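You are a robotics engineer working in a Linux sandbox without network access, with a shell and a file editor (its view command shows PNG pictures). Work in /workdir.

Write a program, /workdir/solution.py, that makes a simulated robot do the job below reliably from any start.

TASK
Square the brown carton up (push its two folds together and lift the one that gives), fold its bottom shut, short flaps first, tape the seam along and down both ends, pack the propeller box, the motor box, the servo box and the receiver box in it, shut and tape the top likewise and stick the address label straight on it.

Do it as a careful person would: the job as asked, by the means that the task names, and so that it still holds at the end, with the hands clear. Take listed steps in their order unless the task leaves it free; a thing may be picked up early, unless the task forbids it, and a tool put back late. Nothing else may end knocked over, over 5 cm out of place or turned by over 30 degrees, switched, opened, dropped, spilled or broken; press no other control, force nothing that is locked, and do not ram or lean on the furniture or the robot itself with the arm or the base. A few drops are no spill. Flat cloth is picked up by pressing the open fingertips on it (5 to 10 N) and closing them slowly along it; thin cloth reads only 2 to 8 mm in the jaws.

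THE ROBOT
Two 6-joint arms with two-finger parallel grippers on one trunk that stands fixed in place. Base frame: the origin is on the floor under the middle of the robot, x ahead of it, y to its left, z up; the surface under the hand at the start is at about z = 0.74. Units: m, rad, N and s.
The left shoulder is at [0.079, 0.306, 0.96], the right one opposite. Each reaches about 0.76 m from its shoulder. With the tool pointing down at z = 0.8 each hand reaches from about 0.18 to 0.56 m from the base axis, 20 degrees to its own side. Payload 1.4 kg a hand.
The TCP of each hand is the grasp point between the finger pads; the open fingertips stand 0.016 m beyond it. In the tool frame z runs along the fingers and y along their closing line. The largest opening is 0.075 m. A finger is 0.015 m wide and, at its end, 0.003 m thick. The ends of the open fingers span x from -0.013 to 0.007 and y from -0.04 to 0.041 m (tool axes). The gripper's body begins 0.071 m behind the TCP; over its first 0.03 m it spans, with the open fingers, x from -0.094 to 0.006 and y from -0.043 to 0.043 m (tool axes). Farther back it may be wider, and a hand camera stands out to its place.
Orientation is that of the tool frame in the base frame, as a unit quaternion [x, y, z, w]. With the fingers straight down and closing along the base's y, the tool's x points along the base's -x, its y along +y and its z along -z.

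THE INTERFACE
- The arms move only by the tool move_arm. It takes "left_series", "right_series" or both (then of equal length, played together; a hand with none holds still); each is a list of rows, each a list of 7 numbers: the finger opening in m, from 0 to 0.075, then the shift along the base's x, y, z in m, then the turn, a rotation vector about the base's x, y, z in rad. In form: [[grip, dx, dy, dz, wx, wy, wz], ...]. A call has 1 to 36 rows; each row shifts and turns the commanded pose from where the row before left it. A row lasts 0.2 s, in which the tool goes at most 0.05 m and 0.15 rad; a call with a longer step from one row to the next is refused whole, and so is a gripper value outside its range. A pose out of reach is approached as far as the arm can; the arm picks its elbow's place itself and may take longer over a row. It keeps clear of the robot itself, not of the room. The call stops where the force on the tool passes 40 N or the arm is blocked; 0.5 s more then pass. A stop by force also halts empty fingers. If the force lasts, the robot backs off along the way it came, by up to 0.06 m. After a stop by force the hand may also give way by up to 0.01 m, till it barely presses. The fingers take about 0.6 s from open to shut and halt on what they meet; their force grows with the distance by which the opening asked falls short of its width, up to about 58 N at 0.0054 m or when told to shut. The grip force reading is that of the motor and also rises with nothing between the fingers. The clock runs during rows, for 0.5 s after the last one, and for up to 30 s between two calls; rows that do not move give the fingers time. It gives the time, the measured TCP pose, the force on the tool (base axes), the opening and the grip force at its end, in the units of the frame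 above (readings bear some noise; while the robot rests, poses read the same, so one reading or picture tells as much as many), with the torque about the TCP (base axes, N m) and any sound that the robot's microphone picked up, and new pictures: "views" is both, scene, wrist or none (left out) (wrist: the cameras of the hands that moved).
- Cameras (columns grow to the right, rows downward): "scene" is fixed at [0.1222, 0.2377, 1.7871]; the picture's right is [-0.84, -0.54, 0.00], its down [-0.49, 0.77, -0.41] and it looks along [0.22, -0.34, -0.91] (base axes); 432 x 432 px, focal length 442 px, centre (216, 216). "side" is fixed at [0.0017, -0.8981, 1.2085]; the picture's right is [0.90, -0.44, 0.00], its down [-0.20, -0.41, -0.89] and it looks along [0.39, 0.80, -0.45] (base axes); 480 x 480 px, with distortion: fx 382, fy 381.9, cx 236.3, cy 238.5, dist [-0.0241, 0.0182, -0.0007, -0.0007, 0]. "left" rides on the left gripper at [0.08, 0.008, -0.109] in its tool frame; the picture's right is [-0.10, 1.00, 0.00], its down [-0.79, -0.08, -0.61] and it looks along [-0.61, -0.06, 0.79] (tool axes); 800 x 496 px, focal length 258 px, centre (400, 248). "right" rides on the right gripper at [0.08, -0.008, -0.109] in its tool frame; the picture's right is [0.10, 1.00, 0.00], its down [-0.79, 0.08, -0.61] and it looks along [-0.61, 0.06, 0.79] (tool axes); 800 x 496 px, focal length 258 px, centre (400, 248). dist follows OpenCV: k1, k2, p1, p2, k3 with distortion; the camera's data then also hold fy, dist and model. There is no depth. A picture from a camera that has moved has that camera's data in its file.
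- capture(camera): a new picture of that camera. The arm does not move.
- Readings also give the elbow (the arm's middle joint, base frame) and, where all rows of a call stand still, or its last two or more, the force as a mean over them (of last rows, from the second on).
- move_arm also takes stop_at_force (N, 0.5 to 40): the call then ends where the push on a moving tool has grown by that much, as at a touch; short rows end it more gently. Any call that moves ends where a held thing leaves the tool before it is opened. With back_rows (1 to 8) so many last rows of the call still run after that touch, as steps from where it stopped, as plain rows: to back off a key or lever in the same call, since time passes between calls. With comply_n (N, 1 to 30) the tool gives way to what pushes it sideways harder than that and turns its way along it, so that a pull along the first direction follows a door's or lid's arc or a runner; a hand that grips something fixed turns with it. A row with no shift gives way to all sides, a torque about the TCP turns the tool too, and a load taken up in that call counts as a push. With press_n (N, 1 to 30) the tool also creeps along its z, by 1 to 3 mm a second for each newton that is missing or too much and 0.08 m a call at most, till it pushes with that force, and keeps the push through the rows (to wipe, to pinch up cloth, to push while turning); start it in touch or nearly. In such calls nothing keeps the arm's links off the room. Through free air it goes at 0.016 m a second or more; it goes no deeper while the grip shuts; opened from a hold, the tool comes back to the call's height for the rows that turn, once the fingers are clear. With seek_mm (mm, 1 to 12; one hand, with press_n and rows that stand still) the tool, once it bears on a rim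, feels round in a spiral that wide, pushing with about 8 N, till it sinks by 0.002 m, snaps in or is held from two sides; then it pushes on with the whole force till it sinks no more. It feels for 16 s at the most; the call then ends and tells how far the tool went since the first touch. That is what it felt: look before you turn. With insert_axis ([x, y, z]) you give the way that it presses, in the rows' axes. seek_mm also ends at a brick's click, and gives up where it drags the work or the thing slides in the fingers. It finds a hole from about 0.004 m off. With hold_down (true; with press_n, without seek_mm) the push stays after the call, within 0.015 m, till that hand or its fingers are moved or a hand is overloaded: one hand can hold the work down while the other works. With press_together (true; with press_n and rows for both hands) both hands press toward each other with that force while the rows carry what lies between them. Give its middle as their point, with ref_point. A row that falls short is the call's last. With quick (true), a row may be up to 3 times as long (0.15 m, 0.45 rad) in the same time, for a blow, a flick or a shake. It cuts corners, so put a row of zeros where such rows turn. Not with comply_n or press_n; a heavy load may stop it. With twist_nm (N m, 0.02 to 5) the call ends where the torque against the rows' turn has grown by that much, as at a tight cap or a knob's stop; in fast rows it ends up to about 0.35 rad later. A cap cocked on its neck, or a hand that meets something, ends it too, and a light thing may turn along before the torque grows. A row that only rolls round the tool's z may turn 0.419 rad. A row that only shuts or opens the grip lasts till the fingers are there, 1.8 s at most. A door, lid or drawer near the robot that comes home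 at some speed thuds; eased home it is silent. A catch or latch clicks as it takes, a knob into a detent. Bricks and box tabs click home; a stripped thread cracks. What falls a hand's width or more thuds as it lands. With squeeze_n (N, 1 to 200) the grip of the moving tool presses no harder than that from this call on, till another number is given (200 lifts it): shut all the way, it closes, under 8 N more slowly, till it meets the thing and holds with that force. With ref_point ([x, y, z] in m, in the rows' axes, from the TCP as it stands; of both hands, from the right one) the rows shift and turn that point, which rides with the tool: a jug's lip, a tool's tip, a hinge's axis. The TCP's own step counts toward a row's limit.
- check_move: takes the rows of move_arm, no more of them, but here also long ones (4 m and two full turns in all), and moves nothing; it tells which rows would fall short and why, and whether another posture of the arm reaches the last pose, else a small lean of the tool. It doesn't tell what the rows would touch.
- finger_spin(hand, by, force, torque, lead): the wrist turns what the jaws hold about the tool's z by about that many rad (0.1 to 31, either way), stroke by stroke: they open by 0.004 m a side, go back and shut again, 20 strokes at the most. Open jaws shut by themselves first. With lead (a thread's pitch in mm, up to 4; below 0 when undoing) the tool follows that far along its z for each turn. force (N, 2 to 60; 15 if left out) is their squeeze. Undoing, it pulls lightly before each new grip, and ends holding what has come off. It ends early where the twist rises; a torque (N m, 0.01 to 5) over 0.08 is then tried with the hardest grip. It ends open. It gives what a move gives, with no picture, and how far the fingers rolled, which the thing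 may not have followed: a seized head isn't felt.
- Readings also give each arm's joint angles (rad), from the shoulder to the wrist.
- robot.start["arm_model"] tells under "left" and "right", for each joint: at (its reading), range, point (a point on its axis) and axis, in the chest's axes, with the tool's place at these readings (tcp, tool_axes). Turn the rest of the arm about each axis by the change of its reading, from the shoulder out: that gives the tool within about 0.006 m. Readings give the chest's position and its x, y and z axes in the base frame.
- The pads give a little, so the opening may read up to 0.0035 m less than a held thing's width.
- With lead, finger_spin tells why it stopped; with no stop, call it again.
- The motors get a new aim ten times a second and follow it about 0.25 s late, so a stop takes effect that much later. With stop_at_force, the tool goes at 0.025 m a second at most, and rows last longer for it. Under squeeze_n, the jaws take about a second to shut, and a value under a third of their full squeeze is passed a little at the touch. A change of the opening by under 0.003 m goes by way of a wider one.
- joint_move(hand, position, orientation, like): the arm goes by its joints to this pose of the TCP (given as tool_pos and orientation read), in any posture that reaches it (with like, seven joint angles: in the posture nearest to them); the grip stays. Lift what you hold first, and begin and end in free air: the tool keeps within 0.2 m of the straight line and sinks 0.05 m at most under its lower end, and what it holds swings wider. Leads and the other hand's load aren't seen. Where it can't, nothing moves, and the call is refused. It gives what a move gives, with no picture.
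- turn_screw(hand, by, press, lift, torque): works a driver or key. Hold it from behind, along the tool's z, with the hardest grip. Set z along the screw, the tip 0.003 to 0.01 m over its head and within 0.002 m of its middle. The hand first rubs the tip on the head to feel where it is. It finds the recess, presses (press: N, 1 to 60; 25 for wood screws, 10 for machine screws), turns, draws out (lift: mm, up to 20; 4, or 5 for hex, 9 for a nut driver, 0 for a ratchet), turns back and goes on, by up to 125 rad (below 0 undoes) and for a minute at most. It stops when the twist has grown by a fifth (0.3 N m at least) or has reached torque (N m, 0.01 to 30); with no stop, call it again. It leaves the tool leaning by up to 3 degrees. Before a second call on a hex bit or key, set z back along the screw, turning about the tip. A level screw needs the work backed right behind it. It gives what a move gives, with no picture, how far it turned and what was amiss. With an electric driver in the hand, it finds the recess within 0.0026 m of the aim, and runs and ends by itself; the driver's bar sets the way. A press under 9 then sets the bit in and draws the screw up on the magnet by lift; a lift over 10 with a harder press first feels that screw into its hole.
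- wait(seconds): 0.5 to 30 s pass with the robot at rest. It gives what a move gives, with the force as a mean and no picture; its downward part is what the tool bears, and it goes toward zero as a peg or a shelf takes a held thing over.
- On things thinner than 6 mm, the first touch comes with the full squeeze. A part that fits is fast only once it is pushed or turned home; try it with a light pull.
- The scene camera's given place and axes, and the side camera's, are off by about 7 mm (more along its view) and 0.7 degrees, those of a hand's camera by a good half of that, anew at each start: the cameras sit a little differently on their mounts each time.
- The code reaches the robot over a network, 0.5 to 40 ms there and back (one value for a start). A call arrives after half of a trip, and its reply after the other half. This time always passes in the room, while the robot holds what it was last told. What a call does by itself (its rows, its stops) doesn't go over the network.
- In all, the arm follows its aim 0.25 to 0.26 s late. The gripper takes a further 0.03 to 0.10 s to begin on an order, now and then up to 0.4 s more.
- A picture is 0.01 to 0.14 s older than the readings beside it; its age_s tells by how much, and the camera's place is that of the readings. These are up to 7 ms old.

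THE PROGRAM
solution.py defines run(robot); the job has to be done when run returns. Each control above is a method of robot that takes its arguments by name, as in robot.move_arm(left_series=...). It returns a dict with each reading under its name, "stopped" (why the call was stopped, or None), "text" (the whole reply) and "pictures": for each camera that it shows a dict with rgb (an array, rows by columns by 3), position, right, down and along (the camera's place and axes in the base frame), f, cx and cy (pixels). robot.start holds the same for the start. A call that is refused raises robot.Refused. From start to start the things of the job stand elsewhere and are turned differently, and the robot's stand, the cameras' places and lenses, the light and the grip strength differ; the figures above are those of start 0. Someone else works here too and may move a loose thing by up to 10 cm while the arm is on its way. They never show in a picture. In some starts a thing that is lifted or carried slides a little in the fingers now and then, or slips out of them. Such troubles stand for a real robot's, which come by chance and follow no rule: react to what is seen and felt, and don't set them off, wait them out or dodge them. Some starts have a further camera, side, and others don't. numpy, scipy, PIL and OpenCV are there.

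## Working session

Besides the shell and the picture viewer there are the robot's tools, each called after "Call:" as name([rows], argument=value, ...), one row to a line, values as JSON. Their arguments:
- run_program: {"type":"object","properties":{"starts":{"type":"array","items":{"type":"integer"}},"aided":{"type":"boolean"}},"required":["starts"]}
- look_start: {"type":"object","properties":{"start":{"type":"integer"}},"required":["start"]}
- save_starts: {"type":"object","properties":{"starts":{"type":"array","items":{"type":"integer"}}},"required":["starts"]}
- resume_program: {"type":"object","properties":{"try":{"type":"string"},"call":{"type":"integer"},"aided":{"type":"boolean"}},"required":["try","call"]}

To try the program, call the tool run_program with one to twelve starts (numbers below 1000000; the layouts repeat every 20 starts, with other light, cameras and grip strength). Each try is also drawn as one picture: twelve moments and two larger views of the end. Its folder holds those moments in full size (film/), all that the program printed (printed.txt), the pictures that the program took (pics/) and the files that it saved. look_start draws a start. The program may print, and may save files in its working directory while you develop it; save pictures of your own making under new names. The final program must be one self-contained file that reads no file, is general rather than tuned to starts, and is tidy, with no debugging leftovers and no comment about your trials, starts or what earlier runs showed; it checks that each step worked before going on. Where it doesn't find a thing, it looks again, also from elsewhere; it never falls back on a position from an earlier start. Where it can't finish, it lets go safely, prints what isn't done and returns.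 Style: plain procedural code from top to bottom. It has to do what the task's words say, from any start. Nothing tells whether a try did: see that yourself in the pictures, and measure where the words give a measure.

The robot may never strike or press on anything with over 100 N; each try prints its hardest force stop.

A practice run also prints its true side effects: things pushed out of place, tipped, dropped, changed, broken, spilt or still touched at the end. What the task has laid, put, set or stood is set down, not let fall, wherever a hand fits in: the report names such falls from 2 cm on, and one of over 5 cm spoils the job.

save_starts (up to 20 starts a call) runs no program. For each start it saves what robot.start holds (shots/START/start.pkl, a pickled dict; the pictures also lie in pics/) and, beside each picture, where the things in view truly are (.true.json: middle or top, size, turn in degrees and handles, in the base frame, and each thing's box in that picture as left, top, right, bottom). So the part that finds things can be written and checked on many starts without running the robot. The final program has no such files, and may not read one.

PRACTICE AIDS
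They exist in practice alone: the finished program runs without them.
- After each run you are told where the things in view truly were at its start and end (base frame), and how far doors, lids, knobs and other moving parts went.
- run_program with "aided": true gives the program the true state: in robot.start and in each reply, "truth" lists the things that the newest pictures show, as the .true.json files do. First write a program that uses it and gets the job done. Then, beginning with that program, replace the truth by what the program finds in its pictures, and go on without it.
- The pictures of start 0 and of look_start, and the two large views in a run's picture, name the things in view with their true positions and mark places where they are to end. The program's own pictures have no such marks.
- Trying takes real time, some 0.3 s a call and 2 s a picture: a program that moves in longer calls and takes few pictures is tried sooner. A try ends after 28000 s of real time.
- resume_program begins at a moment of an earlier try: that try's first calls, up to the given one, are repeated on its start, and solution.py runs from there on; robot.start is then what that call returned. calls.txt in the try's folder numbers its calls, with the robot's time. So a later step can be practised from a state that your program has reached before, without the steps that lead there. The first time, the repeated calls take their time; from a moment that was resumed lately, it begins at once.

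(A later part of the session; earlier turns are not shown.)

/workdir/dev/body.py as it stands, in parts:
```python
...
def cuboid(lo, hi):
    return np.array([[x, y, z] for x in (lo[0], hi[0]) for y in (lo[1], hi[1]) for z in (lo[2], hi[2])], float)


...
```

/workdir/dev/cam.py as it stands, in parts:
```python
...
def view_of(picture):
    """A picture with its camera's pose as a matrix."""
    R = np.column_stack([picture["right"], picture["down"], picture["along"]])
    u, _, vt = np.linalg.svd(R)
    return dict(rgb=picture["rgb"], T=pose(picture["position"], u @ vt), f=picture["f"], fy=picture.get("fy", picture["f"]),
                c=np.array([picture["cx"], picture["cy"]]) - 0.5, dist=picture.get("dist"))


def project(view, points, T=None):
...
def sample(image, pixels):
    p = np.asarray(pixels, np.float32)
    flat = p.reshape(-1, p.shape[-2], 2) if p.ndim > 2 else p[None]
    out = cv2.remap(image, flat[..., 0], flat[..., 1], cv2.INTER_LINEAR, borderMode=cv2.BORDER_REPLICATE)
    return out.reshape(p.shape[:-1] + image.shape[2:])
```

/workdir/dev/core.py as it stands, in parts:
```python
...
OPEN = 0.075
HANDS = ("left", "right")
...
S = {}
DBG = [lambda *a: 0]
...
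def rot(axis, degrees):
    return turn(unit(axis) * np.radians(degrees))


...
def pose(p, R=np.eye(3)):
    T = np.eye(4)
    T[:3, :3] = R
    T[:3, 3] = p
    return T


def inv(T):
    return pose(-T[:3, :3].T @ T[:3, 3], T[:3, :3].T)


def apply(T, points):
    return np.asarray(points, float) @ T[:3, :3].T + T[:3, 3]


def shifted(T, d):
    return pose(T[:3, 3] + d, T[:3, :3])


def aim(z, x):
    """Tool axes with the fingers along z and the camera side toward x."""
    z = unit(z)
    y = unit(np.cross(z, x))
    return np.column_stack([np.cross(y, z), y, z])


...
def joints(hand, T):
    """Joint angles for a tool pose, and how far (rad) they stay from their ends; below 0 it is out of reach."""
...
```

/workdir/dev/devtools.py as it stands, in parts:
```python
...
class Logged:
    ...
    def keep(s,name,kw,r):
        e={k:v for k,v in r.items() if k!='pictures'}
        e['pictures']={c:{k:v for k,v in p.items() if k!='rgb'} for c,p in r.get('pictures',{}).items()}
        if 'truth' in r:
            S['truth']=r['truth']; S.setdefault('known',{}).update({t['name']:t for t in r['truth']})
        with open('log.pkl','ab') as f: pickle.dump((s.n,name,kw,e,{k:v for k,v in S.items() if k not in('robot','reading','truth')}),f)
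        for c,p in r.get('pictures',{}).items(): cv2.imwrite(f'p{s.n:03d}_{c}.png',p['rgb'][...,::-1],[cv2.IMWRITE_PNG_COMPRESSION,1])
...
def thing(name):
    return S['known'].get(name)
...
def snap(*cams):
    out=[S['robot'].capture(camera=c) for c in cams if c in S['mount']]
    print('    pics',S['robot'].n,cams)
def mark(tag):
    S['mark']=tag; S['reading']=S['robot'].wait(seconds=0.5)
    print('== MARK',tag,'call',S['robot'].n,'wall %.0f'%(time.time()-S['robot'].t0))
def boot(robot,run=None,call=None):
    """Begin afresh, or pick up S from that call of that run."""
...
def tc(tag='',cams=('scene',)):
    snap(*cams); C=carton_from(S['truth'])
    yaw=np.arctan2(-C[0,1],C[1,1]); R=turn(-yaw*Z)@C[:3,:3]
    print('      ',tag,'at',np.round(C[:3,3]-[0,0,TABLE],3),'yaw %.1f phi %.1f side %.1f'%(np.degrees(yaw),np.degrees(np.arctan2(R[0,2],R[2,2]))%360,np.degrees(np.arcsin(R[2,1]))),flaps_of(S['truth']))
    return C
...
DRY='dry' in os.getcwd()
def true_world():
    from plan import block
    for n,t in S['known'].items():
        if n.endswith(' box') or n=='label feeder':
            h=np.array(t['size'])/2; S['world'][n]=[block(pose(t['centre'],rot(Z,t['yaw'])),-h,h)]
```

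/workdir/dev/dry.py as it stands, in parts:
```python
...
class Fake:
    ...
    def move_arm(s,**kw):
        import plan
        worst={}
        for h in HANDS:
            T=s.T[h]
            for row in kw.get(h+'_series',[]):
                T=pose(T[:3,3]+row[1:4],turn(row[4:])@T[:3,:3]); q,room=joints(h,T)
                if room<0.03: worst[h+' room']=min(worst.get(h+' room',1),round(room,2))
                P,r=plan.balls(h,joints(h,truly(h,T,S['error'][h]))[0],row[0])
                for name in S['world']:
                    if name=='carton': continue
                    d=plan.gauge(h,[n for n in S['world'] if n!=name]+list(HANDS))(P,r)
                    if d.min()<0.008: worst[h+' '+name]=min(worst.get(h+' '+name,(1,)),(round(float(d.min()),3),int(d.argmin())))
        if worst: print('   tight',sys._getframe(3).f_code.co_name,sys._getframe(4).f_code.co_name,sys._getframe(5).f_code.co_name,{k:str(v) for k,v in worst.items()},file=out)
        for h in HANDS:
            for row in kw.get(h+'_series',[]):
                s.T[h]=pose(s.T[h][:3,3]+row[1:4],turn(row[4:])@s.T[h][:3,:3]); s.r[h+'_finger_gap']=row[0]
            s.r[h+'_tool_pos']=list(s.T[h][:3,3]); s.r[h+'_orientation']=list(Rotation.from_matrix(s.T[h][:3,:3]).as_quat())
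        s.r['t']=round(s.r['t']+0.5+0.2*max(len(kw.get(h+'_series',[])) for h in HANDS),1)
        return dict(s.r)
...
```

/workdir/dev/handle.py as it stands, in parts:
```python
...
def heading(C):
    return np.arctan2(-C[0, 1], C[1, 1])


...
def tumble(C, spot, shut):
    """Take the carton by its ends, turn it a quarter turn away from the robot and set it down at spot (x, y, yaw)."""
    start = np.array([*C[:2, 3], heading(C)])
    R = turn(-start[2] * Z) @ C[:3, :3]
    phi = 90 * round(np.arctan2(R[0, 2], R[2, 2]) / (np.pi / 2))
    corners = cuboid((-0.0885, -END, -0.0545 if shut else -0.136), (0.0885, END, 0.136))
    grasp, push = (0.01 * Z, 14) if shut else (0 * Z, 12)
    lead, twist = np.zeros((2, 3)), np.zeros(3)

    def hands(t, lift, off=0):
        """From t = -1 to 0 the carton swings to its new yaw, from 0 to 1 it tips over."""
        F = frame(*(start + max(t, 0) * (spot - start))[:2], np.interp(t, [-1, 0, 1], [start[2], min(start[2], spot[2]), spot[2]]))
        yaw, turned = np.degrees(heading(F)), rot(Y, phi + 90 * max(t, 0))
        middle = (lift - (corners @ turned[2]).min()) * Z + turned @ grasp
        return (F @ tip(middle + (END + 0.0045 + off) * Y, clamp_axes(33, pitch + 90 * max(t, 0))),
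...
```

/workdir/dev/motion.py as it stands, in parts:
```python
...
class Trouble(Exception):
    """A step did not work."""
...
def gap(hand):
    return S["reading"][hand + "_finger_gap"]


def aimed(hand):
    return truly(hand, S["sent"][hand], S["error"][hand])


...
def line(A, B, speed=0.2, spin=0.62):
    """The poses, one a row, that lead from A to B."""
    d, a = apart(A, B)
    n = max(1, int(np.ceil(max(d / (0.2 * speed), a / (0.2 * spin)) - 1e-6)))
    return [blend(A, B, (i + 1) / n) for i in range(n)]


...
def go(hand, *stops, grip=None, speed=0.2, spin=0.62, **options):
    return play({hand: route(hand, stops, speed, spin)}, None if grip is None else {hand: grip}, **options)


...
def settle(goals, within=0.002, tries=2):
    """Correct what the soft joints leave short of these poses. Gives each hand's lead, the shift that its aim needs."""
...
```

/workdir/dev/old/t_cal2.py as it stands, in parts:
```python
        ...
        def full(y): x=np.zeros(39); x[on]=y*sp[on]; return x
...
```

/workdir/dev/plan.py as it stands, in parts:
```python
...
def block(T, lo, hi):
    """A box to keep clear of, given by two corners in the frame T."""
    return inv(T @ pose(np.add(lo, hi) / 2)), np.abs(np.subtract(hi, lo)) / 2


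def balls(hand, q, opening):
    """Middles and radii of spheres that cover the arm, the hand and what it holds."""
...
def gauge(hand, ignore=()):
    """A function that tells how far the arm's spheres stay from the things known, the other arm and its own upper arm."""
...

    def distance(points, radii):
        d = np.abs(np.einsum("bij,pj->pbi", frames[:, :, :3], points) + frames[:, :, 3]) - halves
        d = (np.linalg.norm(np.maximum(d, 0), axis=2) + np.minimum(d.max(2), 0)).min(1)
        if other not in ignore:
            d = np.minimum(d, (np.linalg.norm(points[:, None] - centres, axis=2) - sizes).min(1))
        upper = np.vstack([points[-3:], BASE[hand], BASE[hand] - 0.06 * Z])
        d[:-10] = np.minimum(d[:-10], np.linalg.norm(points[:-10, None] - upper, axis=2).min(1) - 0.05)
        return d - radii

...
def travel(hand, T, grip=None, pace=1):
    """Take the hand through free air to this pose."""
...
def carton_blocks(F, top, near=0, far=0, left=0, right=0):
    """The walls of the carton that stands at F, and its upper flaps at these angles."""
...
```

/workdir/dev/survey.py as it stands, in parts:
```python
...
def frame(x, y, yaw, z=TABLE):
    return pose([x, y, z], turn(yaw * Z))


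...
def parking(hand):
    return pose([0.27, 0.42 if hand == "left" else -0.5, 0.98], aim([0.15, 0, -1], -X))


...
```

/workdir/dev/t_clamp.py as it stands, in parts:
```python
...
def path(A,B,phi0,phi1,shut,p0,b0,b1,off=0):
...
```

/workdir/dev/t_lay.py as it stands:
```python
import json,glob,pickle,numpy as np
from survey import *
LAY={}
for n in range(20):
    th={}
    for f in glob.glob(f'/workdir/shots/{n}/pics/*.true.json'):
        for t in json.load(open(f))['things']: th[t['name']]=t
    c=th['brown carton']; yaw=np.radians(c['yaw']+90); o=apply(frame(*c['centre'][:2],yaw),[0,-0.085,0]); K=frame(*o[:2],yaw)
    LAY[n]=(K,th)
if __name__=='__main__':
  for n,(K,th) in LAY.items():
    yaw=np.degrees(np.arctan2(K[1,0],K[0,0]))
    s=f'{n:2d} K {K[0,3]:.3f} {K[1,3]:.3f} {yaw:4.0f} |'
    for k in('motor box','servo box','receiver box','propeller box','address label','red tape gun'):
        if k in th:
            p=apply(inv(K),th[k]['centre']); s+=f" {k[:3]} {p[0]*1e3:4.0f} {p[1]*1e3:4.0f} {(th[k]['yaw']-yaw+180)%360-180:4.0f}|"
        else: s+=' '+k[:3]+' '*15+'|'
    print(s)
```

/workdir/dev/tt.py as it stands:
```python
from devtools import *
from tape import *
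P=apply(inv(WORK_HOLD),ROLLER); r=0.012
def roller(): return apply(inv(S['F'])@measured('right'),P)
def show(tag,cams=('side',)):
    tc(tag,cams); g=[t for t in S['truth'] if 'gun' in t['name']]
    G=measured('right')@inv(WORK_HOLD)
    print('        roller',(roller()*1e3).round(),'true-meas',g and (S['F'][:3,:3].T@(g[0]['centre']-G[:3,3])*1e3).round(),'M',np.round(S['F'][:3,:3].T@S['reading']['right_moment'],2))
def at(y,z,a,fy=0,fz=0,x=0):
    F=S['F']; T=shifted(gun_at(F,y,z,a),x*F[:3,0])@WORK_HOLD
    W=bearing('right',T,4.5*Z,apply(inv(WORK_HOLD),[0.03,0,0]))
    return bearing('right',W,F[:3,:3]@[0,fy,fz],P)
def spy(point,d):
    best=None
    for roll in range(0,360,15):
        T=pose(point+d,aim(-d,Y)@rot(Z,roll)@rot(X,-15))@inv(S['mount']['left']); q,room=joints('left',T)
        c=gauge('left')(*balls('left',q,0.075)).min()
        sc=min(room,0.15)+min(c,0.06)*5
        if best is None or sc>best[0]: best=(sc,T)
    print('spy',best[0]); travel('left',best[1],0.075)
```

```bash
cd /workdir; cat > dev/t_pack.py <<'EOF'
from devtools import *
from handle import *
def room(hand,F,lane,s,lean,tilt=0):
    R=rot(Y,tilt)@rot(X,-s*lean)@aim(-Z,s*Y)
    return min(joints(hand,F@pose([lane,s*y,z],R))[1] for y,z in ((0.01,0.25),(0.01,0.11),(-0.018,0.035)))
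for yaw in (0,15,30):
  print('yaw',yaw)
  for x in (0.3,0.33,0.36,0.39):
    out=f'{x}'
    for y in (-0.15,-0.12,-0.09,-0.06,-0.03):
        F=frame(x,y,np.radians(yaw))
        out+=' | '+' '.join('%5.2f'%room('left',F,l,1,lean) for l,lean in ((-0.024,0),(-0.024,8),(0.036,0),(0.036,8)))+' R%5.2f'%max(room('right',F,0.036,s,0) for s in (1,-1))
    print(out)
EOF
cd dev; python3 t_pack.py
```

```text
yaw 0
0.3 | -1.07 -0.64 -1.50 -1.07 R 0.15 | -0.66 -0.27 -1.09 -0.69 R 0.13 | -0.33 -0.05 -0.71 -0.34 R 0.11 | -0.17  0.08 -0.35 -0.14 R 0.07 | -0.03  0.15 -0.25  0.03 R 0.01
0.33 | -1.27 -0.84 -1.75 -1.32 R 0.13 | -0.86 -0.47 -1.34 -0.94 R 0.10 | -0.48 -0.23 -0.96 -0.59 R 0.06 | -0.34  0.01 -0.60 -0.27 R 0.01 | -0.10  0.10 -0.33 -0.11 R-0.06
0.36 | -1.50 -1.07 -2.03 -1.60 R 0.13 | -1.09 -0.69 -1.62 -1.22 R 0.08 | -0.71 -0.34 -1.24 -0.87 R 0.01 | -0.35 -0.14 -0.88 -0.55 R-0.06 | -0.25  0.03 -0.55 -0.25 R-0.12
0.39 | -1.75 -1.32 -2.33 -1.91 R 0.08 | -1.34 -0.94 -1.92 -1.53 R 0.06 | -0.96 -0.59 -1.54 -1.18 R 0.03 | -0.60 -0.27 -1.19 -0.85 R-0.02 | -0.33 -0.11 -0.86 -0.55 R-0.08
yaw 15
0.3 | -1.20 -0.73 -1.41 -0.94 R 0.17 | -0.79 -0.35 -1.01 -0.57 R 0.16 | -0.41 -0.09 -0.64 -0.23 R 0.15 | -0.29  0.07 -0.33 -0.04 R 0.10 | -0.07  0.16 -0.21  0.08 R 0.04
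0.33 | -1.41 -0.93 -1.67 -1.19 R 0.15 | -1.00 -0.55 -1.27 -0.82 R 0.13 | -0.61 -0.21 -0.90 -0.48 R 0.11 | -0.33 -0.01 -0.56 -0.22 R 0.08 | -0.17  0.10 -0.33 -0.02 R 0.04
0.36 | -1.65 -1.16 -1.96 -1.47 R 0.11 | -1.23 -0.78 -1.56 -1.10 R 0.09 | -0.85 -0.42 -1.19 -0.76 R 0.06 | -0.49 -0.22 -0.84 -0.44 R 0.03 | -0.34  0.02 -0.52 -0.23 R-0.03
0.39 | -1.91 -1.41 -2.27 -1.77 R 0.05 | -1.49 -1.03 -1.87 -1.40 R 0.03 | -1.11 -0.67 -1.50 -1.06 R-0.01 | -0.75 -0.34 -1.15 -0.74 R-0.06 | -0.42 -0.16 -0.83 -0.45 R-0.15
yaw 30
0.3 | -1.31 -0.82 -1.29 -0.80 R 0.16 | -0.89 -0.43 -0.90 -0.44 R 0.15 | -0.51 -0.21 -0.54 -0.21 R 0.13 | -0.34  0.05 -0.34  0.03 R 0.11 | -0.11  0.14 -0.15  0.12 R 0.07
0.33 | -1.52 -1.02 -1.55 -1.05 R 0.14 | -1.11 -0.64 -1.16 -0.69 R 0.12 | -0.72 -0.28 -0.80 -0.35 R 0.09 | -0.36 -0.05 -0.47 -0.16 R 0.06 | -0.26  0.09 -0.34  0.04 R 0.01
0.36 | -1.77 -1.25 -1.84 -1.32 R 0.10 | -1.36 -0.87 -1.45 -0.96 R 0.07 | -0.97 -0.51 -1.09 -0.63 R 0.04 | -0.61 -0.21 -0.76 -0.32 R-0.01 | -0.33 -0.00 -0.45 -0.14 R-0.07
0.39 | -2.04 -1.51 -2.16 -1.63 R 0.05 | -1.63 -1.12 -1.77 -1.26 R 0.01 | -1.24 -0.76 -1.41 -0.93 R-0.05 | -0.88 -0.42 -1.07 -0.62 R-0.12 | -0.54 -0.21 -0.76 -0.34 R-0.27
```

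```bash
cd /workdir; cat > dev/t_pack.py <<'EOF'
from devtools import *
from handle import *
def room(hand,F,lane,s,lean,tilt=0,hs=((0.01,0.12),(-0.018,0.035))):
    R=rot(Y,tilt)@rot(X,-s*lean)@aim(-Z,s*Y)
    return min(joints(hand,F@pose([lane,s*y,z],R))[1] for y,z in hs)
for yaw in (0,15,30):
  print('yaw',yaw)
  for x in (0.3,0.33,0.36,0.39):
    out=f'{x}'
    for y in (-0.12,-0.09,-0.06,-0.03):
        F=frame(x,y,np.radians(yaw))
        out+=' | '+' '.join('%5.2f'%room('left',F,l,1,lean,t) for l,lean,t in ((-0.024,0,0),(-0.024,8,0),(0.036,8,0),(0.036,8,-8)))+' H%5.2f'%room('left',F,0.036,1,35,-8,((0,0.25),))
    print(out)
EOF
cd dev; python3 t_pack.py
```

```text
yaw 0
0.3 |  0.01  0.43  0.03  0.29 H 0.70 |  0.31  0.53  0.40  0.56 H 0.74 |  0.41  0.60  0.49  0.64 H 0.76 |  0.48  0.65  0.56  0.71 H 0.77
0.33 | -0.19  0.26 -0.22  0.07 H 0.59 |  0.22  0.47  0.16  0.45 H 0.69 |  0.35  0.55  0.41  0.59 H 0.71 |  0.44  0.61  0.49  0.66 H 0.73
0.36 | -0.42  0.03 -0.50 -0.18 H 0.35 | -0.01  0.40 -0.12  0.20 H 0.61 |  0.28  0.49  0.23  0.52 H 0.65 |  0.38  0.56  0.41  0.60 H 0.67
0.39 | -0.67 -0.22 -0.80 -0.45 H 0.07 | -0.26  0.16 -0.42 -0.08 H 0.33 |  0.12  0.41 -0.07  0.27 H 0.57 |  0.31  0.49  0.25  0.53 H 0.60
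yaw 15
0.3 | -0.16  0.34  0.12  0.26 H 0.77 |  0.25  0.52  0.45  0.54 H 0.81 |  0.38  0.60  0.53  0.63 H 0.84 |  0.46  0.66  0.60  0.69 H 0.85
0.33 | -0.37  0.13 -0.14  0.03 H 0.73 |  0.04  0.46  0.23  0.41 H 0.78 |  0.31  0.55  0.46  0.58 H 0.80 |  0.41  0.61  0.54  0.65 H 0.82
0.36 | -0.61 -0.10 -0.42 -0.22 H 0.54 | -0.20  0.28 -0.06  0.15 H 0.73 |  0.18  0.49  0.28  0.50 H 0.76 |  0.34  0.56  0.46  0.60 H 0.78
0.39 | -0.88 -0.36 -0.74 -0.50 H 0.29 | -0.47  0.02 -0.37 -0.13 H 0.55 | -0.09  0.38 -0.03  0.22 H 0.71 |  0.26  0.50  0.29  0.53 H 0.74
yaw 30
0.3 | -0.27  0.24  0.23  0.26 H 0.78 |  0.14  0.50  0.49  0.52 H 0.82 |  0.35  0.58  0.57  0.60 H 0.86 |  0.43  0.65  0.63  0.67 H 0.87
0.33 | -0.50  0.03 -0.03  0.02 H 0.75 | -0.09  0.41  0.33  0.39 H 0.80 |  0.28  0.54  0.51  0.56 H 0.84 |  0.38  0.61  0.58  0.63 H 0.86
0.36 | -0.76 -0.22 -0.31 -0.24 H 0.65 | -0.35  0.17  0.04  0.13 H 0.77 |  0.03  0.48  0.37  0.48 H 0.81 |  0.31  0.55  0.51  0.58 H 0.84
0.39 | -1.04 -0.48 -0.63 -0.53 H 0.42 | -0.63 -0.10 -0.27 -0.16 H 0.69 | -0.25  0.26  0.06  0.19 H 0.77 |  0.11  0.49  0.37  0.51 H 0.80
```

```bash
cd /workdir; cat dev/t_top.py; cd dev; python3 t_top.py 0 14 16 19 4 12
```

```text
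import sys
from t_lay import *
ims=[]
for n in map(int,sys.argv[1:]):
    st=pickle.load(open(f'/workdir/shots/{n}/start.pkl','rb')); v=view_of(st['pictures']['scene']); K=LAY[n][0]
    s=0.0025; xs=np.arange(0.5,-0.25,-s); ys=np.arange(0.55,-0.6,-s)
    P=np.dstack([*np.meshgrid(xs,ys,indexing='ij'),np.zeros((len(xs),len(ys)))])
    im=sample(v['rgb'],project(v,apply(K,P)))[...,::-1].copy()
    px=lambda p:(int((0.55-p[1])/s),int((0.5-p[0])/s))
    for x in (0,0.26): cv2.line(im,px((x,0.55)),px((x,-0.6)),(0,255,255),1)
    for y in (-0.4,-0.2,0,0.2,0.4): cv2.line(im,px((0.5,y)),px((-0.25,y)),(0,255,255),1)
    a,b=apply(inv(K),[[0.158,0.44,0],[0.158,-0.44,0]]); cv2.line(im,px(a),px(b),(255,0,255),2)
    cv2.putText(im,str(n),(5,20),0,0.7,(255,255,255),2); ims.append(im)
cv2.imwrite('/workdir/tmp/m.png',np.vstack([np.hstack(ims[i:i+4]) for i in range(0,len(ims),4)]))Traceback (most recent call last):
  File "/workdir/dev/t_top.py", line 14, in <module>
    cv2.imwrite('/workdir/tmp/m.png',np.vstack([np.hstack(ims[i:i+4]) for i in range(0,len(ims),4)]))
                                     ~~~~~~~~~^^^^^^^^^^^^^^^^^^^^^^^^^^^^^^^^^^^^^^^^^^^^^^^^^^^^^^
    return _nx.concatenate(arrs, 0, dtype=dtype, casting=casting)
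           ~~~~~~~~~~~~~~~^^^^^^^^^^^^^^^^^^^^^^^^^^^^^^^^^^^^^^^
ValueError: all the input array dimensions except for the concatenation axis must match exactly, but along dimension 1, the array at index 0 has size 1840 and the array at index 1 has size 920
```

View /workdir/tmp/m.png

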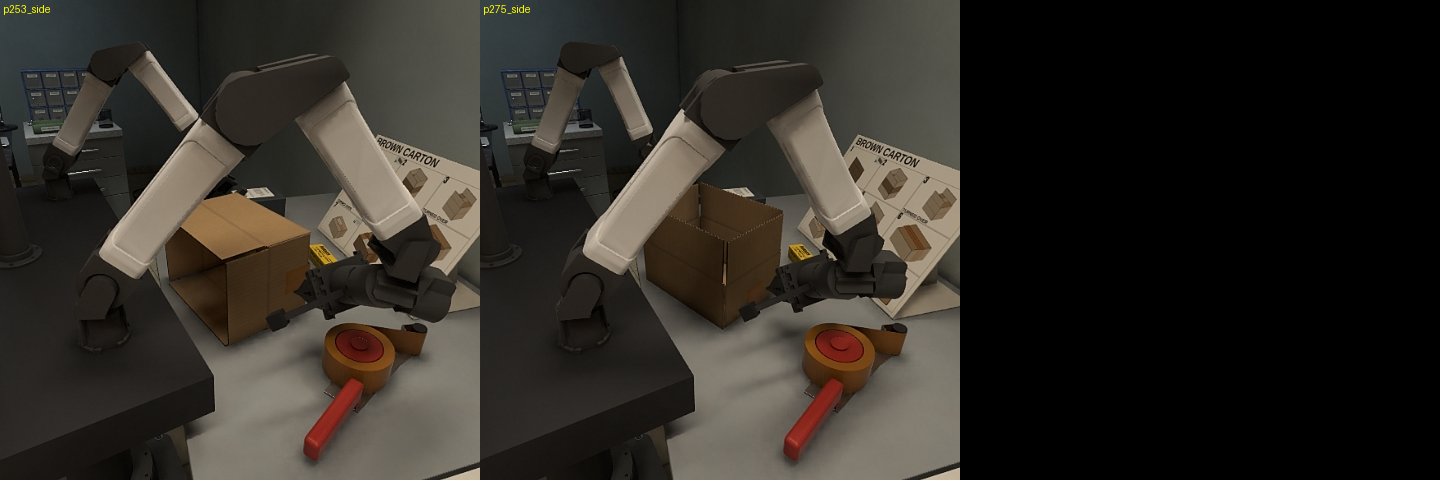

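```bash
cd /workdir/dev; cat > t_top.py <<'EOF'
import sys
from t_lay import *
ims=[]
for n in map(int,sys.argv[1:]):
    st=pickle.load(open(f'/workdir/shots/{n}/start.pkl','rb')); v=view_of(st['pictures']['scene']); K=LAY[n][0]
    s=0.003; xs=np.arange(0.8,0.0,-s); ys=np.arange(0.65,-0.8,-s)
    P=np.dstack([*np.meshgrid(xs,ys,indexing='ij'),np.full((len(xs),len(ys)),0.74)])
    im=sample(v['rgb'],project(v,P))[...,::-1].copy()
    px=lambda p:(int((0.65-p[1])/s),int((0.8-p[0])/s))
    for x in (0.2,0.4,0.6): cv2.line(im,px((x,0.65)),px((x,-0.8)),(0,255,255),1)
    for y in (-0.6,-0.4,-0.2,0,0.2,0.4): cv2.line(im,px((0.8,y)),px((0,y)),(0,255,255) if y else (255,0,255),1)
    cv2.putText(im,str(n),(5,20),0,0.7,(255,255,255),2); ims.append(im)
ims+=[0*im]*(-len(ims)%3)
cv2.imwrite('/workdir/tmp/m.png',np.vstack([np.hstack(ims[i:i+3]) for i in range(0,len(ims),3)]))
EOF
python3 t_top.py 0 14 16 19 4 12 18 15 3
```

```text
(no output)
```

View /workdir/tmp/m.png

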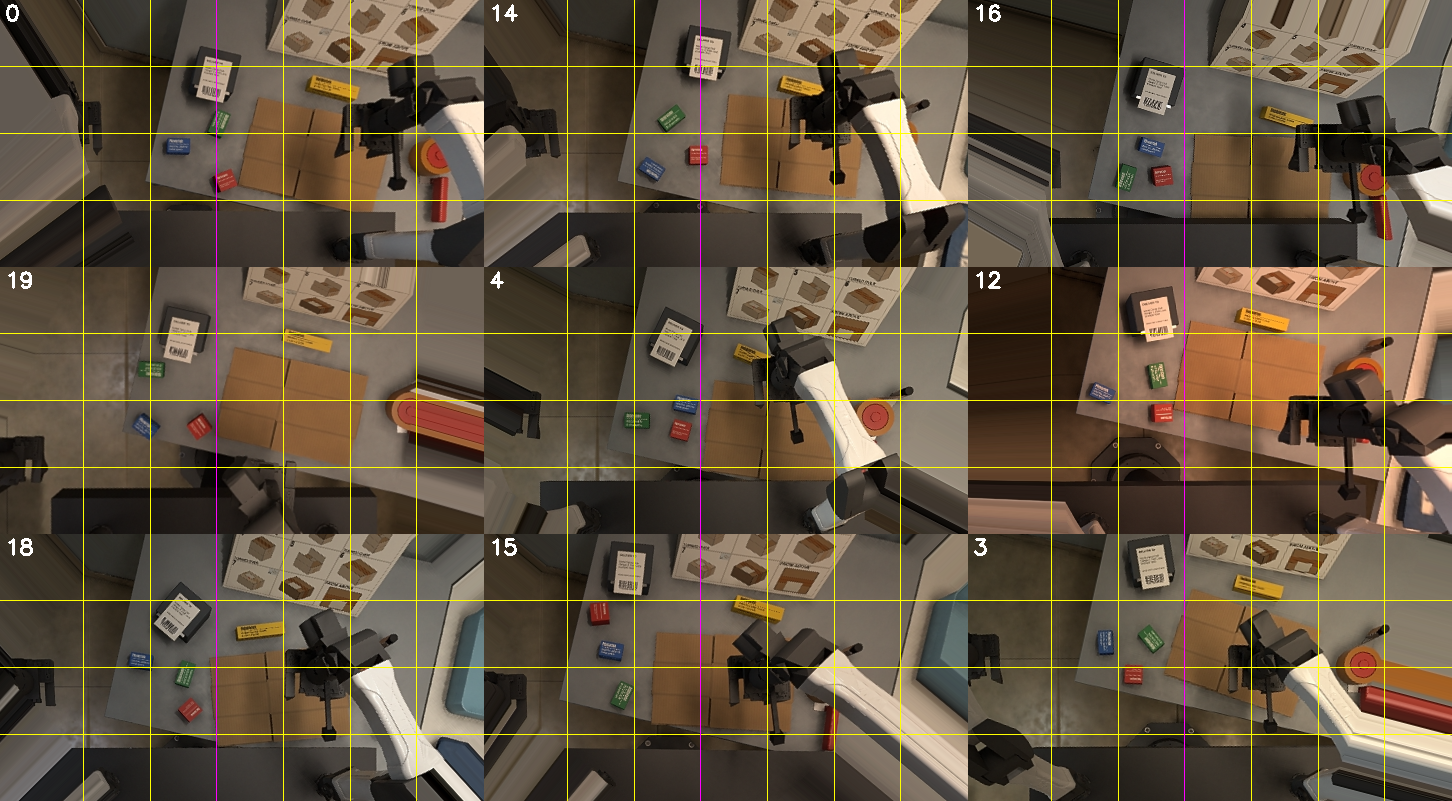

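```bash
cd /workdir; python3 - <<'EOF'
s=open('dev/handle.py').read()
s=s.replace("grasp, push = (0.01 * Z, 14)","grasp, push = (0.022 * Z, 14)")
open('dev/handle.py','w').write(s)
EOF
cat > dev/pack.py <<'EOF'
from tape import *

BOXES = {"propeller box": (0.14, 0.036, 0.034), "motor box": (0.052, 0.052, 0.04), "servo box": (0.066, 0.042, 0.036), "receiver box": (0.072, 0.044, 0.026)}
NO_LOAD = np.zeros((0, 4))


def box_blocks(B, size):
    return [block(B, np.multiply(size, (-0.5, -0.5, 0)), np.multiply(size, (0.5, 0.5, 1)))]


def box_hold(size, flip, lean, tilt=0):
    """The tool's pose relative to the middle of a box's bottom."""
    return pose([0, 0, max(size[2] - 0.008, 0.024)], rot(Z, flip) @ rot(X, tilt) @ rot(Y, lean) @ aim(-Z, X))


def holds(hand, name, B, size, leans=(0, 8, -8), tilts=(0, 6, -6, 12, -12, 18, -18)):
    """The holds (flip, lean, tilt) by which the hand gets at this box, the best first."""
    distance, found = gauge(hand, ("table", name, *HANDS)), []
    for flip in range(0, 360, 90 if size[0] < 0.06 else 180):
        for lean in leans:
            for tilt in tilts:
                T = B @ box_hold(size, flip, lean, tilt)
                (q, room), (_, above) = joints(hand, T), joints(hand, shifted(T, 0.05 * Z))
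                clear = distance(*balls(hand, q, size[1] + 0.02)).min() if min(room, above) > 0.06 else -1
                if clear > 0.002:
                    found.append((abs(lean) / 2 + abs(tilt) - 500 * min(clear, 0.025) - 20 * min(room, 0.3), flip, lean, tilt))
                    break
    return [hold[1:] for hold in sorted(found)]


def footprint(B, size):
    return apply(B, [[x * size[0], y * size[1], 0.02] for x in (-0.5, -0.25, 0, 0.25, 0.5) for y in (-0.5, 0.5)])


def free_spots(name, size):
    """Poses on the table where this box is clear of everything, the roomiest and nearest to the right arm first."""
    distance, found = gauge("right", ("table", name, *HANDS)), []
    for x in np.arange(0.2, 0.62, 0.02):
        for y in np.arange(-0.7, 0.45, 0.02):
            for yaw in np.radians(np.arange(0, 180, 30)):
                B = frame(x, y, yaw)
                P = footprint(B, size)
                if min(cv2.pointPolygonTest(S["hull"], p[:2], True) for p in P[[0, 1, -2, -1]]) > -0.005:
                    clear = distance(P).min()
                    if clear > 0.025:
                        found.append((max(np.hypot(x - 0.06, y + 0.3), 0.46) / 3 - min(clear, 0.05), x, y, yaw))
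    return [frame(*spot[1:]) for spot in sorted(found)]


def take_box(hand, name, B, size, hold):
    T = B @ box_hold(size, *hold)
    above = shifted(T, 0.05 * Z)
    travel(hand, above, min(OPEN, size[1] + 0.024))
    lead = settle({hand: above})[hand]
    go(hand, shifted(T, lead), speed=0.08)
    settle({hand: T})
    go(hand, aimed(hand), grip=0, squeeze_n=20)
    del S["world"][name]
    along = np.linspace(size[1] - size[0], size[0] - size[1], 4) / 2
    S["load"][hand] = np.c_[apply(inv(box_hold(size, *hold[:2])), [[x, 0, size[2] / 2] for x in along]), [0.6 * size[1]] * 4]
    go(hand, shifted(above, lead), speed=0.08)
    DBG[0]("took", gap(hand))


def lower_box(hand, T, size, lead):
    go(hand, shifted(T, lead + 0.008 * Z), speed=0.06)
    lead = settle({hand: shifted(T, 0.008 * Z)})[hand]
    go(hand, shifted(T, lead), speed=0.04)
    DBG[0]("lowered", gap(hand))
    go(hand, aimed(hand), aimed(hand), aimed(hand), grip=size[1] + 0.012)
    S["load"][hand] = NO_LOAD
    return lead


def move_box(name, hands):
    """Put a box on a free place where, if one can be found, the right hand gets at it."""
    B, size = S["box"][name]
    leans = (0, 10, -10, 20, -20)
    takes = {hand: holds(hand, name, B, size, leans) for hand in hands}
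    for spot in free_spots(name, size):
        for hand in hands:
            for hold in takes[hand]:
                put = next((h for h in holds(hand, name, spot, size, hold[1:2], (0, 6, -6)) if h[0] == hold[0]), None)
                for turned in (0, 180):
                    pass
EOF
python3 - <<'EOF'
s=open('/workdir/dev/pack.py').read()
s=s[:s.index('def move_box')]+'''def plan_move(name, B, size, hands):
    """A hand, its hold on the box, a free spot where the right hand gets at the box, and the hold there."""
    takes = {hand: holds(hand, name, B, size, (0, 10, -10, 20, -20)) for hand in hands}
    for spot in free_spots(name, size):
        for hand in hands:
            for take in takes[hand]:
                puts = holds(hand, name, spot, size, take[1:2], (0, 6, -6))
                if puts and holds("right", name, spot, size, tilts=(0, 6, -6)):
                    return hand, take, spot, puts[0]
    raise Trouble(f"there is no place to put the {name}")


def move_box(name, hands):
    B, size = S["find"](name)
    hand, take, spot, put = plan_move(name, B, size, hands)
    DBG[0]("plan", hand, take, spot[:2, 3], put)
    take_box(hand, name, B, size, take)
    T = spot @ box_hold(size, *put)
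    above = shifted(T, 0.05 * Z)
    travel(hand, above, pace=0.7)
    lower_box(hand, T, size, settle({hand: above})[hand])
    go(hand, above, speed=0.1)
    S["world"][name] = box_blocks(spot, size)
    travel(hand, parking(hand))


def stow(name, F, lane, floor):
    """Put a box into the carton, in this lane and at this height. The hand only just fits the carton's length."""
    B, size = S["find"](name)
    if not holds("right", name, B, size):
        move_box(name, ["left"])
        B, size = S["find"](name)
    hold = holds("right", name, B, size)[0]
    DBG[0]("hold", hold)
    take_box("right", name, B, size, hold)
    box = apply(inv(box_hold(size, *hold[:2])), cuboid(np.multiply(size, (-0.5, -0.5, 0)), np.multiply(size, (0.5, 0.5, 1))))
    at = lambda y, z, tilt=0: F @ pose([lane, -y, z], rot(Y, -tilt) @ aim(-Z, -Y))
    above, entry, low = at(0.008, 0.25, 12), at(0.008, 0.125), at(-0.016, floor + box[:, 2].max() + 0.001)
    travel("right", above, pace=0.7)
    lead = settle({"right": above})["right"]
    go("right", shifted(at(0.008, 0.18), lead), shifted(entry, lead), speed=0.1)
    lead = settle({"right": entry})["right"]
    go("right", shifted(at(-0.016, 0.1), lead), speed=0.06)
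    lead = lower_box("right", low, size, lead)
    go("right", *[shifted(T, lead) for T in (at(-0.016, 0.1), entry, at(0.008, 0.18), above)], speed=0.1)
    return floor + size[2]
'''
open('/workdir/dev/pack.py','w').write(s)
s=open('/workdir/dev/plan.py').read()
s=s.replace("def distance(points, radii):","def distance(points, radii=None):")
s=s.replace("""        if other not in ignore:
""","""        if radii is None:
            return d
        if other not in ignore:
""")
open('/workdir/dev/plan.py','w').write(s)
s=open('/workdir/dev/tt.py').read()
s=s.replace("from tape import *","from pack import *")
s+='''
def aided_setup(n):
    from t_lay import LAY
    K,th=LAY[n]; P=[apply(K,cuboid((-0.136,-0.207,0),(0.136,0.207,0))),apply(K,[[0.25,0.25,0],[0.25,-0.25,0]])]
    for k,t in th.items():
        if k.endswith(' box') or k=='label feeder':
            h=np.array(t['size'])/2; P.append(apply(pose(t['centre'],rot(Z,t['yaw'])),cuboid(-h,h)))
    S['hull']=cv2.convexHull(np.vstack(P)[:,:2].astype(np.float32))
    if 'table' not in S['world']: S['world']['table']=S['world']['room'][:1]; S['world']['room']=S['world']['room'][1:]
    def find(name):
        if DRY and name in S['world']: return inv(S['world'][name][0][0])@pose([0,0,-BOXES[name][2]/2]),BOXES[name]
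        snap('scene','side'); t=thing(name); B=frame(*t['centre'][:2],np.radians(t['yaw'])); S['world'][name]=box_blocks(B,BOXES[name]); return B,BOXES[name]
    S['find']=find
def inside(F):
    for t in S['truth']:
        if t['name'].endswith(' box'): print('      ',t['name'],np.round(apply(inv(F),t['centre'])*1e3),round(t['yaw']-np.degrees(heading(F))),t['tilt'])
'''
open('/workdir/dev/tt.py','w').write(s)
s=open('/workdir/dev/devtools.py').read()
s=s.replace("if k not in('robot','reading','truth')","if k not in('robot','reading','truth','find')")
open('/workdir/dev/devtools.py','w').write(s)
EOF
cat > solution.py <<'EOF'
import sys; sys.path.insert(0,'/workdir/dev')
from tt import *
def run(robot):
    boot(robot,'053',230); robot=S['robot']; robot.quiet=True
    C=tc('taped'); true_world(); aided_setup(2)
    tumble(C,np.array([0.385,-0.18,np.radians(8)]),True); mark('lying')
    C=tc('lying',('scene','side')) if not DRY else frame(0.385,-0.18,np.radians(8))@pose([0,0,0.0885],rot(Y,270))
    tumble(C,np.array([0.38,-0.15,np.radians(28)]),True)
    for h in HANDS: travel(h,parking(h))
    C=tc('upright',('scene','side')) if not DRY else frame(0.38,-0.15,np.radians(30)); mark('upright')
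    DBG[0]=print
    height={0.036:0.007,-0.024:0.007}
    for name,lane in zip(BOXES,(0.036,-0.024,-0.024,0.036)):
        F=S['F']=frame(*C[:2,3],heading(C)); S['world']['carton']=carton_blocks(F,0.1045)
        height[lane]=stow(name,F,lane,height[lane])
        if not DRY: C=tc(name,('scene','right')); inside(F)
        travel('right',parking('right')); mark(name)
EOF
time python3 dev/dry.py 053 230; cat tmp/dry/log.txt | tail -30
```

```text
   tight go take_box stow {'right propeller box': '(0.004, 13)', 'right table': '(0.006, 0)'}
   tight go take_box stow {'right propeller box': '(-0.025, 0)'}
   tight go take_box stow {'right table': '(0.008, 37)'}
   tight go lower_box stow {'right table': '(0.006, 37)'}
   tight go lower_box stow {'right table': '(0.006, 37)'}
   tight travel take_box stow {'right room': '0.01'}
   tight go take_box stow {'right motor box': '(0.004, 13)'}
   tight go take_box stow {'right motor box': '(-0.025, 0)'}
   tight go take_box stow {'right table': '(0.001, 37)'}
   tight go lower_box stow {'right table': '(0.0, 37)'}
   tight go lower_box stow {'right table': '(0.0, 37)'}
   tight go take_box move_box {'left servo box': '(0.005, 13)'}
   tight go take_box move_box {'left servo box': '(-0.025, 0)'}
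   tight go take_box move_box {'left table': '(0.005, 37)'}
   tight go lower_box move_box {'left table': '(0.001, 37)'}
   tight go lower_box move_box {'left table': '(-0.007, 37)'}
   tight go lower_box move_box {'left table': '(-0.007, 37)'}
= MARK propeller box call 281 wall 11
    pics 283 ('scene', 'side')
hold (270, -8, 0)
took 0.0
lowered 0.0
    pics 296 ('scene', 'right')
       motor box at [ 0.385 -0.177  0.136] yaw 31.1 phi 179.8 side 0.1 BB=90 FB=90 LB=90 RB=92 RW=88
       propeller box [170. -89.  17.] -136 0
       motor box [115. 347.  20.] 51 0
       servo box [290. 344.  18.] -97 0
       receiver box [240. 243.  13.] 84 0
== MARK motor box call 298 wall 13
    pics 300 ('scene', 'side')
    pics 302 ('scene', 'side')
plan left (0, 0, 0) [0.28 0.02] (180, 0, 0)
took 0.0
lowered 0.0
    pics 314 ('scene', 'side')

Traceback (most recent call last):
  File "/workdir/dev/dry.py", line 41, in <module>
    runpy.run_path('/workdir/solution.py')['run'](Fake()); print('dry run ok, t =',S['reading']['t'],file=out)
    ~~~~~~~~~~~~~~~~~~~~~~~~~~~~~~~~~~~~~~~~~~~~~^^^^^^^^
  File "/workdir/solution.py", line 15, in run
    height[lane]=stow(name,F,lane,height[lane])
                 ~~~~^^^^^^^^^^^^^^^^^^^^^^^^^^
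  File "/workdir/dev/pack.py", line 107, in stow
    hold = holds("right", name, B, size)[0]
           ~~~~~~~~~~~~~~~~~~~~~~~~~~~~~^^^
IndexError: list index out of range

       upright at [ 0.385 -0.177  0.136] yaw 31.1 phi 179.8 side 0.1 BB=90 FB=90 LB=90 RB=92 RW=88
== MARK upright call 264 wall 8
    pics 266 ('scene', 'side')
hold (0, 8, 6)
took 0.0
lowered 0.0
    pics 279 ('scene', 'right')
       propeller box at [ 0.385 -0.177  0.136] yaw 31.1 phi 179.8 side 0.1 BB=90 FB=90 LB=90 RB=92 RW=88
       propeller box [170. -89.  17.] -136 0
       motor box [115. 347.  20.] 51 0
       servo box [290. 344.  18.] -97 0
       receiver box [240. 243.  13.] 84 0
== MARK propeller box call 281 wall 11
    pics 283 ('scene', 'side')
hold (270, -8, 0)
took 0.0
lowered 0.0
    pics 296 ('scene', 'right')
       motor box at [ 0.385 -0.177  0.136] yaw 31.1 phi 179.8 side 0.1 BB=90 FB=90 LB=90 RB=92 RW=88
       propeller box [170. -89.  17.] -136 0
       motor box [115. 347.  20.] 51 0
       servo box [290. 344.  18.] -97 0
       receiver box [240. 243.  13.] 84 0
== MARK motor box call 298 wall 13
    pics 300 ('scene', 'side')
    pics 302 ('scene', 'side')
plan left (0, 0, 0) [0.28 0.02] (180, 0, 0)
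took 0.0
lowered 0.0
    pics 314 ('scene', 'side')
real	0m16.220s
user	0m16.267s
sys	0m0.116s
```

```bash
cd /workdir; sed -i "s/^DRY=.*/DRY=sys.argv[0].endswith('dry.py')/" dev/devtools.py; sed -i "s/if name=='carton': continue/if name=='carton' or name.endswith(' box') and sys._getframe(4).f_code.co_name=='take_box': continue/; s/d=plan.gauge(h,\[n for n in S\['world'\] if n!=name\]+list(HANDS))(P,r)/d=plan.gauge(h,[n for n in S['world'] if n!=name]+list(HANDS))(P,r)\n                    if name=='table': d[len(d)-11-len(S['load'][h]):-11]=1/" dev/dry.py; time python3 dev/dry.py 053 230; grep "plan\|hold" tmp/dry/log.txt | tail -30
```

```text
   tight go take_box stow {'right table': '(0.006, 0)'}
   tight travel take_box stow {'right room': '0.01'}
   tight go take_box stow {'right table': '(0.007, 0)'}
   tight travel take_box stow {'right room': '0.02'}
   tight go take_box stow {'right table': '(-0.004, 12)'}
   tight go take_box stow {'right table': '(0.007, 12)'}
dry run ok, t = 569.9
hold (0, 8, 6)
hold (270, -8, 0)
plan left (180, 20, 0) [0.28 0.04] (0, 20, 0)
hold (180, -8, 6)
hold (0, -8, -18)
real	0m19.293s
user	0m19.321s
sys	0m0.112s
```

```bash
cd /workdir; python3 - <<'EOF'
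s=open('/workdir/dev/pack.py').read()
s=s.replace("max(size[2] - 0.008, 0.024)]","max(size[2] - 0.008, 0.024 + 0.0004 * abs(tilt))]")
s=s.replace("tilts=(0, 6, -6, 12, -12, 18, -18)):","tilts=(0, 6, -6, 12, -12)):")
s=s.replace("holds(hand, name, B, size, (0, 10, -10, 20, -20)) for","holds(hand, name, B, size, (0, 10, -10, 20, -20), (0, 8, -8, 16, -16, 24, -24)) for")
s=s.replace('move_box(name, ["left"])','move_box(name, HANDS)')
open('/workdir/dev/pack.py','w').write(s)
EOF
python3 dev/dry.py 053 230
```

```text
   tight go take_box stow {'right table': '(0.007, 0)'}
   tight travel take_box stow {'right room': '0.01'}
   tight go take_box stow {'right table': '(0.007, 0)'}
   tight go take_box move_box {'right table': '(0.003, 12)'}
   tight go lower_box move_box {'right table': '(0.007, 0)'}
   tight go lower_box move_box {'right table': '(0.007, 0)'}
   tight go take_box stow {'right table': '(0.007, 12)'}
   tight go take_box stow {'right table': '(0.007, 0)'}
dry run ok, t = 594.8
```

Call:
resume_program(try="053_start2", call=230, aided=true)

```text
start 2: the program ran to its end; ended at 670 s after 180 calls; force stops 0; side effects: none; picture: runs/056_start2/film.png
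truly, at the start (base frame, m): brown carton middle [0.401, -0.038, 0.742], turned -103.0 degrees; propeller box middle [0.577, -0.165, 0.757], turned -105.0 degrees; brown carton inside top [0.357, -0.029, 0.828], turned -103.0 degrees; motor box middle [0.305, 0.18, 0.76], turned 82.0 degrees; servo box middle [0.456, 0.267, 0.758], turned -66.0 degrees; receiver box middle [0.465, 0.155, 0.753], turned 115.0 degrees; address label middle [0.581, 0.193, 0.815], turned -103.0 degrees; brown carton back bottom flap middle [0.272, -0.184, 0.752], turned to 0.0 degrees (shut 90.0, open 0.0); brown carton back wall middle [0.364, -0.204, 0.752], turned to 178.0 degrees (shut 90.0, open 0.0); brown carton front bottom flap middle [0.309, -0.018, 0.742], turned to 0.0 degrees (shut 90.0, open 0.0); brown carton right bottom flap middle [0.268, -0.219, 0.745], turned to -0.0 degrees (shut 90.0, open 0.0); brown carton left bottom flap middle [0.321, 0.016, 0.749], turned to 0.0 degrees (shut 90.0, open 0.0); brown carton right wall middle [0.356, -0.239, 0.745], turned to 2.0 degrees (shut 90.0, open 0.0); brown carton left wall middle [0.409, -0.004, 0.749], turned to 2.0 degrees (shut 90.0, open 0.0); brown carton back top flap middle [0.455, -0.225, 0.752], turned to 0.0 degrees (shut 90.0, open 0.0); brown carton front top flap middle [0.493, -0.059, 0.742], turned to 0.0 degrees (shut 90.0, open 0.0)
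truly, at the end (base frame, m): brown carton middle [0.445, -0.115, 0.792], turned -65.0 degrees; propeller box middle [0.393, -0.113, 0.764], turned 116.0 degrees; brown carton inside top [0.366, -0.151, 0.748], turned -65.0 degrees; motor box middle [0.339, -0.146, 0.766], turned 26.0 degrees; servo box middle [0.337, -0.155, 0.803], turned -61.0 degrees; receiver box middle [0.388, -0.124, 0.794], turned -65.0 degrees; address label middle [0.581, 0.193, 0.815], turned -103.0 degrees; red tape gun middle [0.387, -0.451, 0.769], turned 21.0 degrees; brown carton right top flap middle [0.418, -0.265, 0.882], turned to -0.0 degrees (shut 90.0, open 0.0); brown carton back top flap middle [0.29, -0.193, 0.886], turned to 0.2 degrees (shut 90.0, open 0.0); brown carton right wall middle [0.418, -0.265, 0.792], turned to 87.7 degrees (shut 90.0, open 0.0); brown carton back wall middle [0.29, -0.193, 0.792], turned to 92.3 degrees (shut 90.0, open 0.0); brown carton right bottom flap middle [0.398, -0.226, 0.746], turned to 89.9 degrees (shut 90.0, open 0.0); folded t-shirt middle [0.063, -0.777, 0.769], turned 169.0 degrees; folded t-shirt middle [0.072, -0.782, 0.749], turned 166.0 degrees; brown carton back bottom flap middle [0.329, -0.175, 0.742], turned to 90.1 degrees (shut 90.0, open 0.0)
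truly, parts that move: brown carton back bottom flap turns from 90 (shut) to 0 (open) degrees: 0 at the start, 0 to 90.3 on the way, 90.1 at the end; brown carton back wall turns from 90 (shut) to 0 (open) degrees: 178 at the start, 92.3 to 178 on the way, 92.3 at the end; brown carton front bottom flap turns from 90 (shut) to 0 (open) degrees: 0 at the start, 0 to 90.2 on the way, 90.1 at the end; brown carton right bottom flap turns from 90 (shut) to 0 (open) degrees: -0 at the start, -0 to 92.2 on the way, 89.9 at the end; brown carton left bottom flap turns from 90 (shut) to 0 (open) degrees: 0 at the start, 0 to 90.4 on the way, 89.9 at the end; brown carton right wall turns from 90 (shut) to 0 (open) degrees: 2 at the start, 2 to 87.7 on the way, 87.7 at the end; brown carton left wall turns from 90 (shut) to 0 (open) degrees: 2 at the start, 2 to 87.7 on the way, 87.7 at the end; brown carton back top flap turns from 90 (shut) to 0 (open) degrees: 0 at the start, 0 to 0.8 on the way, 0.2 at the end
```

```bash
cd /workdir; dev/V 3 500 right
```

```text
resumed; off by [array([ 0. , -0.1,  0. ]), array([-0.1,  0.2,  0. ])]
       taped at [ 0.385 -0.177  0.136] yaw 31.1 phi 179.8 side 0.1 BB=90 FB=90 LB=90 RB=92 RW=88
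== MARK lying call 246 wall 22
       lying at [ 0.377 -0.177  0.088] yaw 9.7 phi 270.0 side -0.7 BB=90 BW=92 FB=90 LB=90 LW=88 RB=91 RW=88
       upright at [ 0.361 -0.156  0.052] yaw 25.4 phi 0.1 side -0.0 BB=90 BW=92 RB=90 RW=88
== MARK upright call 268 wall 56
hold (180, -8, 0)
took 0.035
#289 t=494.5 R e=[6 4 3] a=3.2 F=[1 1 2] g=0.035  {'the right forearm leant on something, up to 12 N': ''}
lowered 0.035
#290 t=495.8 R e=[7 3 2] a=3.4 F=[-2 -1  3] g=0.0475  {'the right forearm leant on something, up to 11 N': ''}
#291 t=498.8 R e=[-2 -1 -5] a=0.8 F=[ 0  0 -2] g=0.0482  {'the right forearm leant on something, up to 11 N': ''}
       propeller box at [ 0.364 -0.155  0.052] yaw 25.7 phi 0.1 side 0.0 BW=92 FB=90 LW=88 RB=90 RW=88
       propeller box [44. 26. 24.] 92 0
       motor box [ 93. 328.  20.] 57 0
       servo box [267. 342.  18.] -91 0
       receiver box [227. 237.  13.] 90 0
== MARK propeller box call 295 wall 100
hold (270, -8, 0)
took 0.0512
lowered 0.0512
       motor box at [ 0.364 -0.156  0.052] yaw 25.9 phi 360.0 side 0.0 BB=90 BW=92 FB=90 LW=88 RW=88
       propeller box [41. 26. 24.] 91 0
       motor box [-21.  19.  26.] 0 5
       servo box [266. 341.  18.] -92 0
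       receiver box [225. 236.  13.] 89 0
== MARK motor box call 320 wall 131
plan left (0, 0, 0) [0.3  0.04] (180, 0, 6)
took 0.0419
lowered 0.042
hold (0, 0, 0)
took 0.0417
lowered 0.0417
       servo box at [ 0.364 -0.156  0.052] yaw 25.7 phi 0.1 side -0.1 BB=90 BW=92 LW=88 RB=90 RW=88
       propeller box [41. 26. 24.] 91 0
       motor box [-21.  20.  26.] 0 5
       servo box [-24.  13.  63.] -90 5
       receiver box [226. 236.  13.] 89 0
== MARK servo box call 364 wall 185
plan left (0, 0, 0) [0.3  0.04] (180, 0, 6)
took 0.0432
lowered 0.0432
hold (0, 0, 0)
took 0.043
lowered 0.043
       receiver box at [ 0.367 -0.154  0.052] yaw 25.3 phi 0.1 side 0.0 BW=92 FB=90 FT=-2 LW=88 RB=90 RW=88
       propeller box [44. 26. 24.] 90 0
       motor box [-19.  20.  26.] 0 5
       servo box [-24.  13.  63.] -87 5
       receiver box [35. 18. 54.] -91 0
== MARK receiver box call 410 wall 242
(1500, 620)
```

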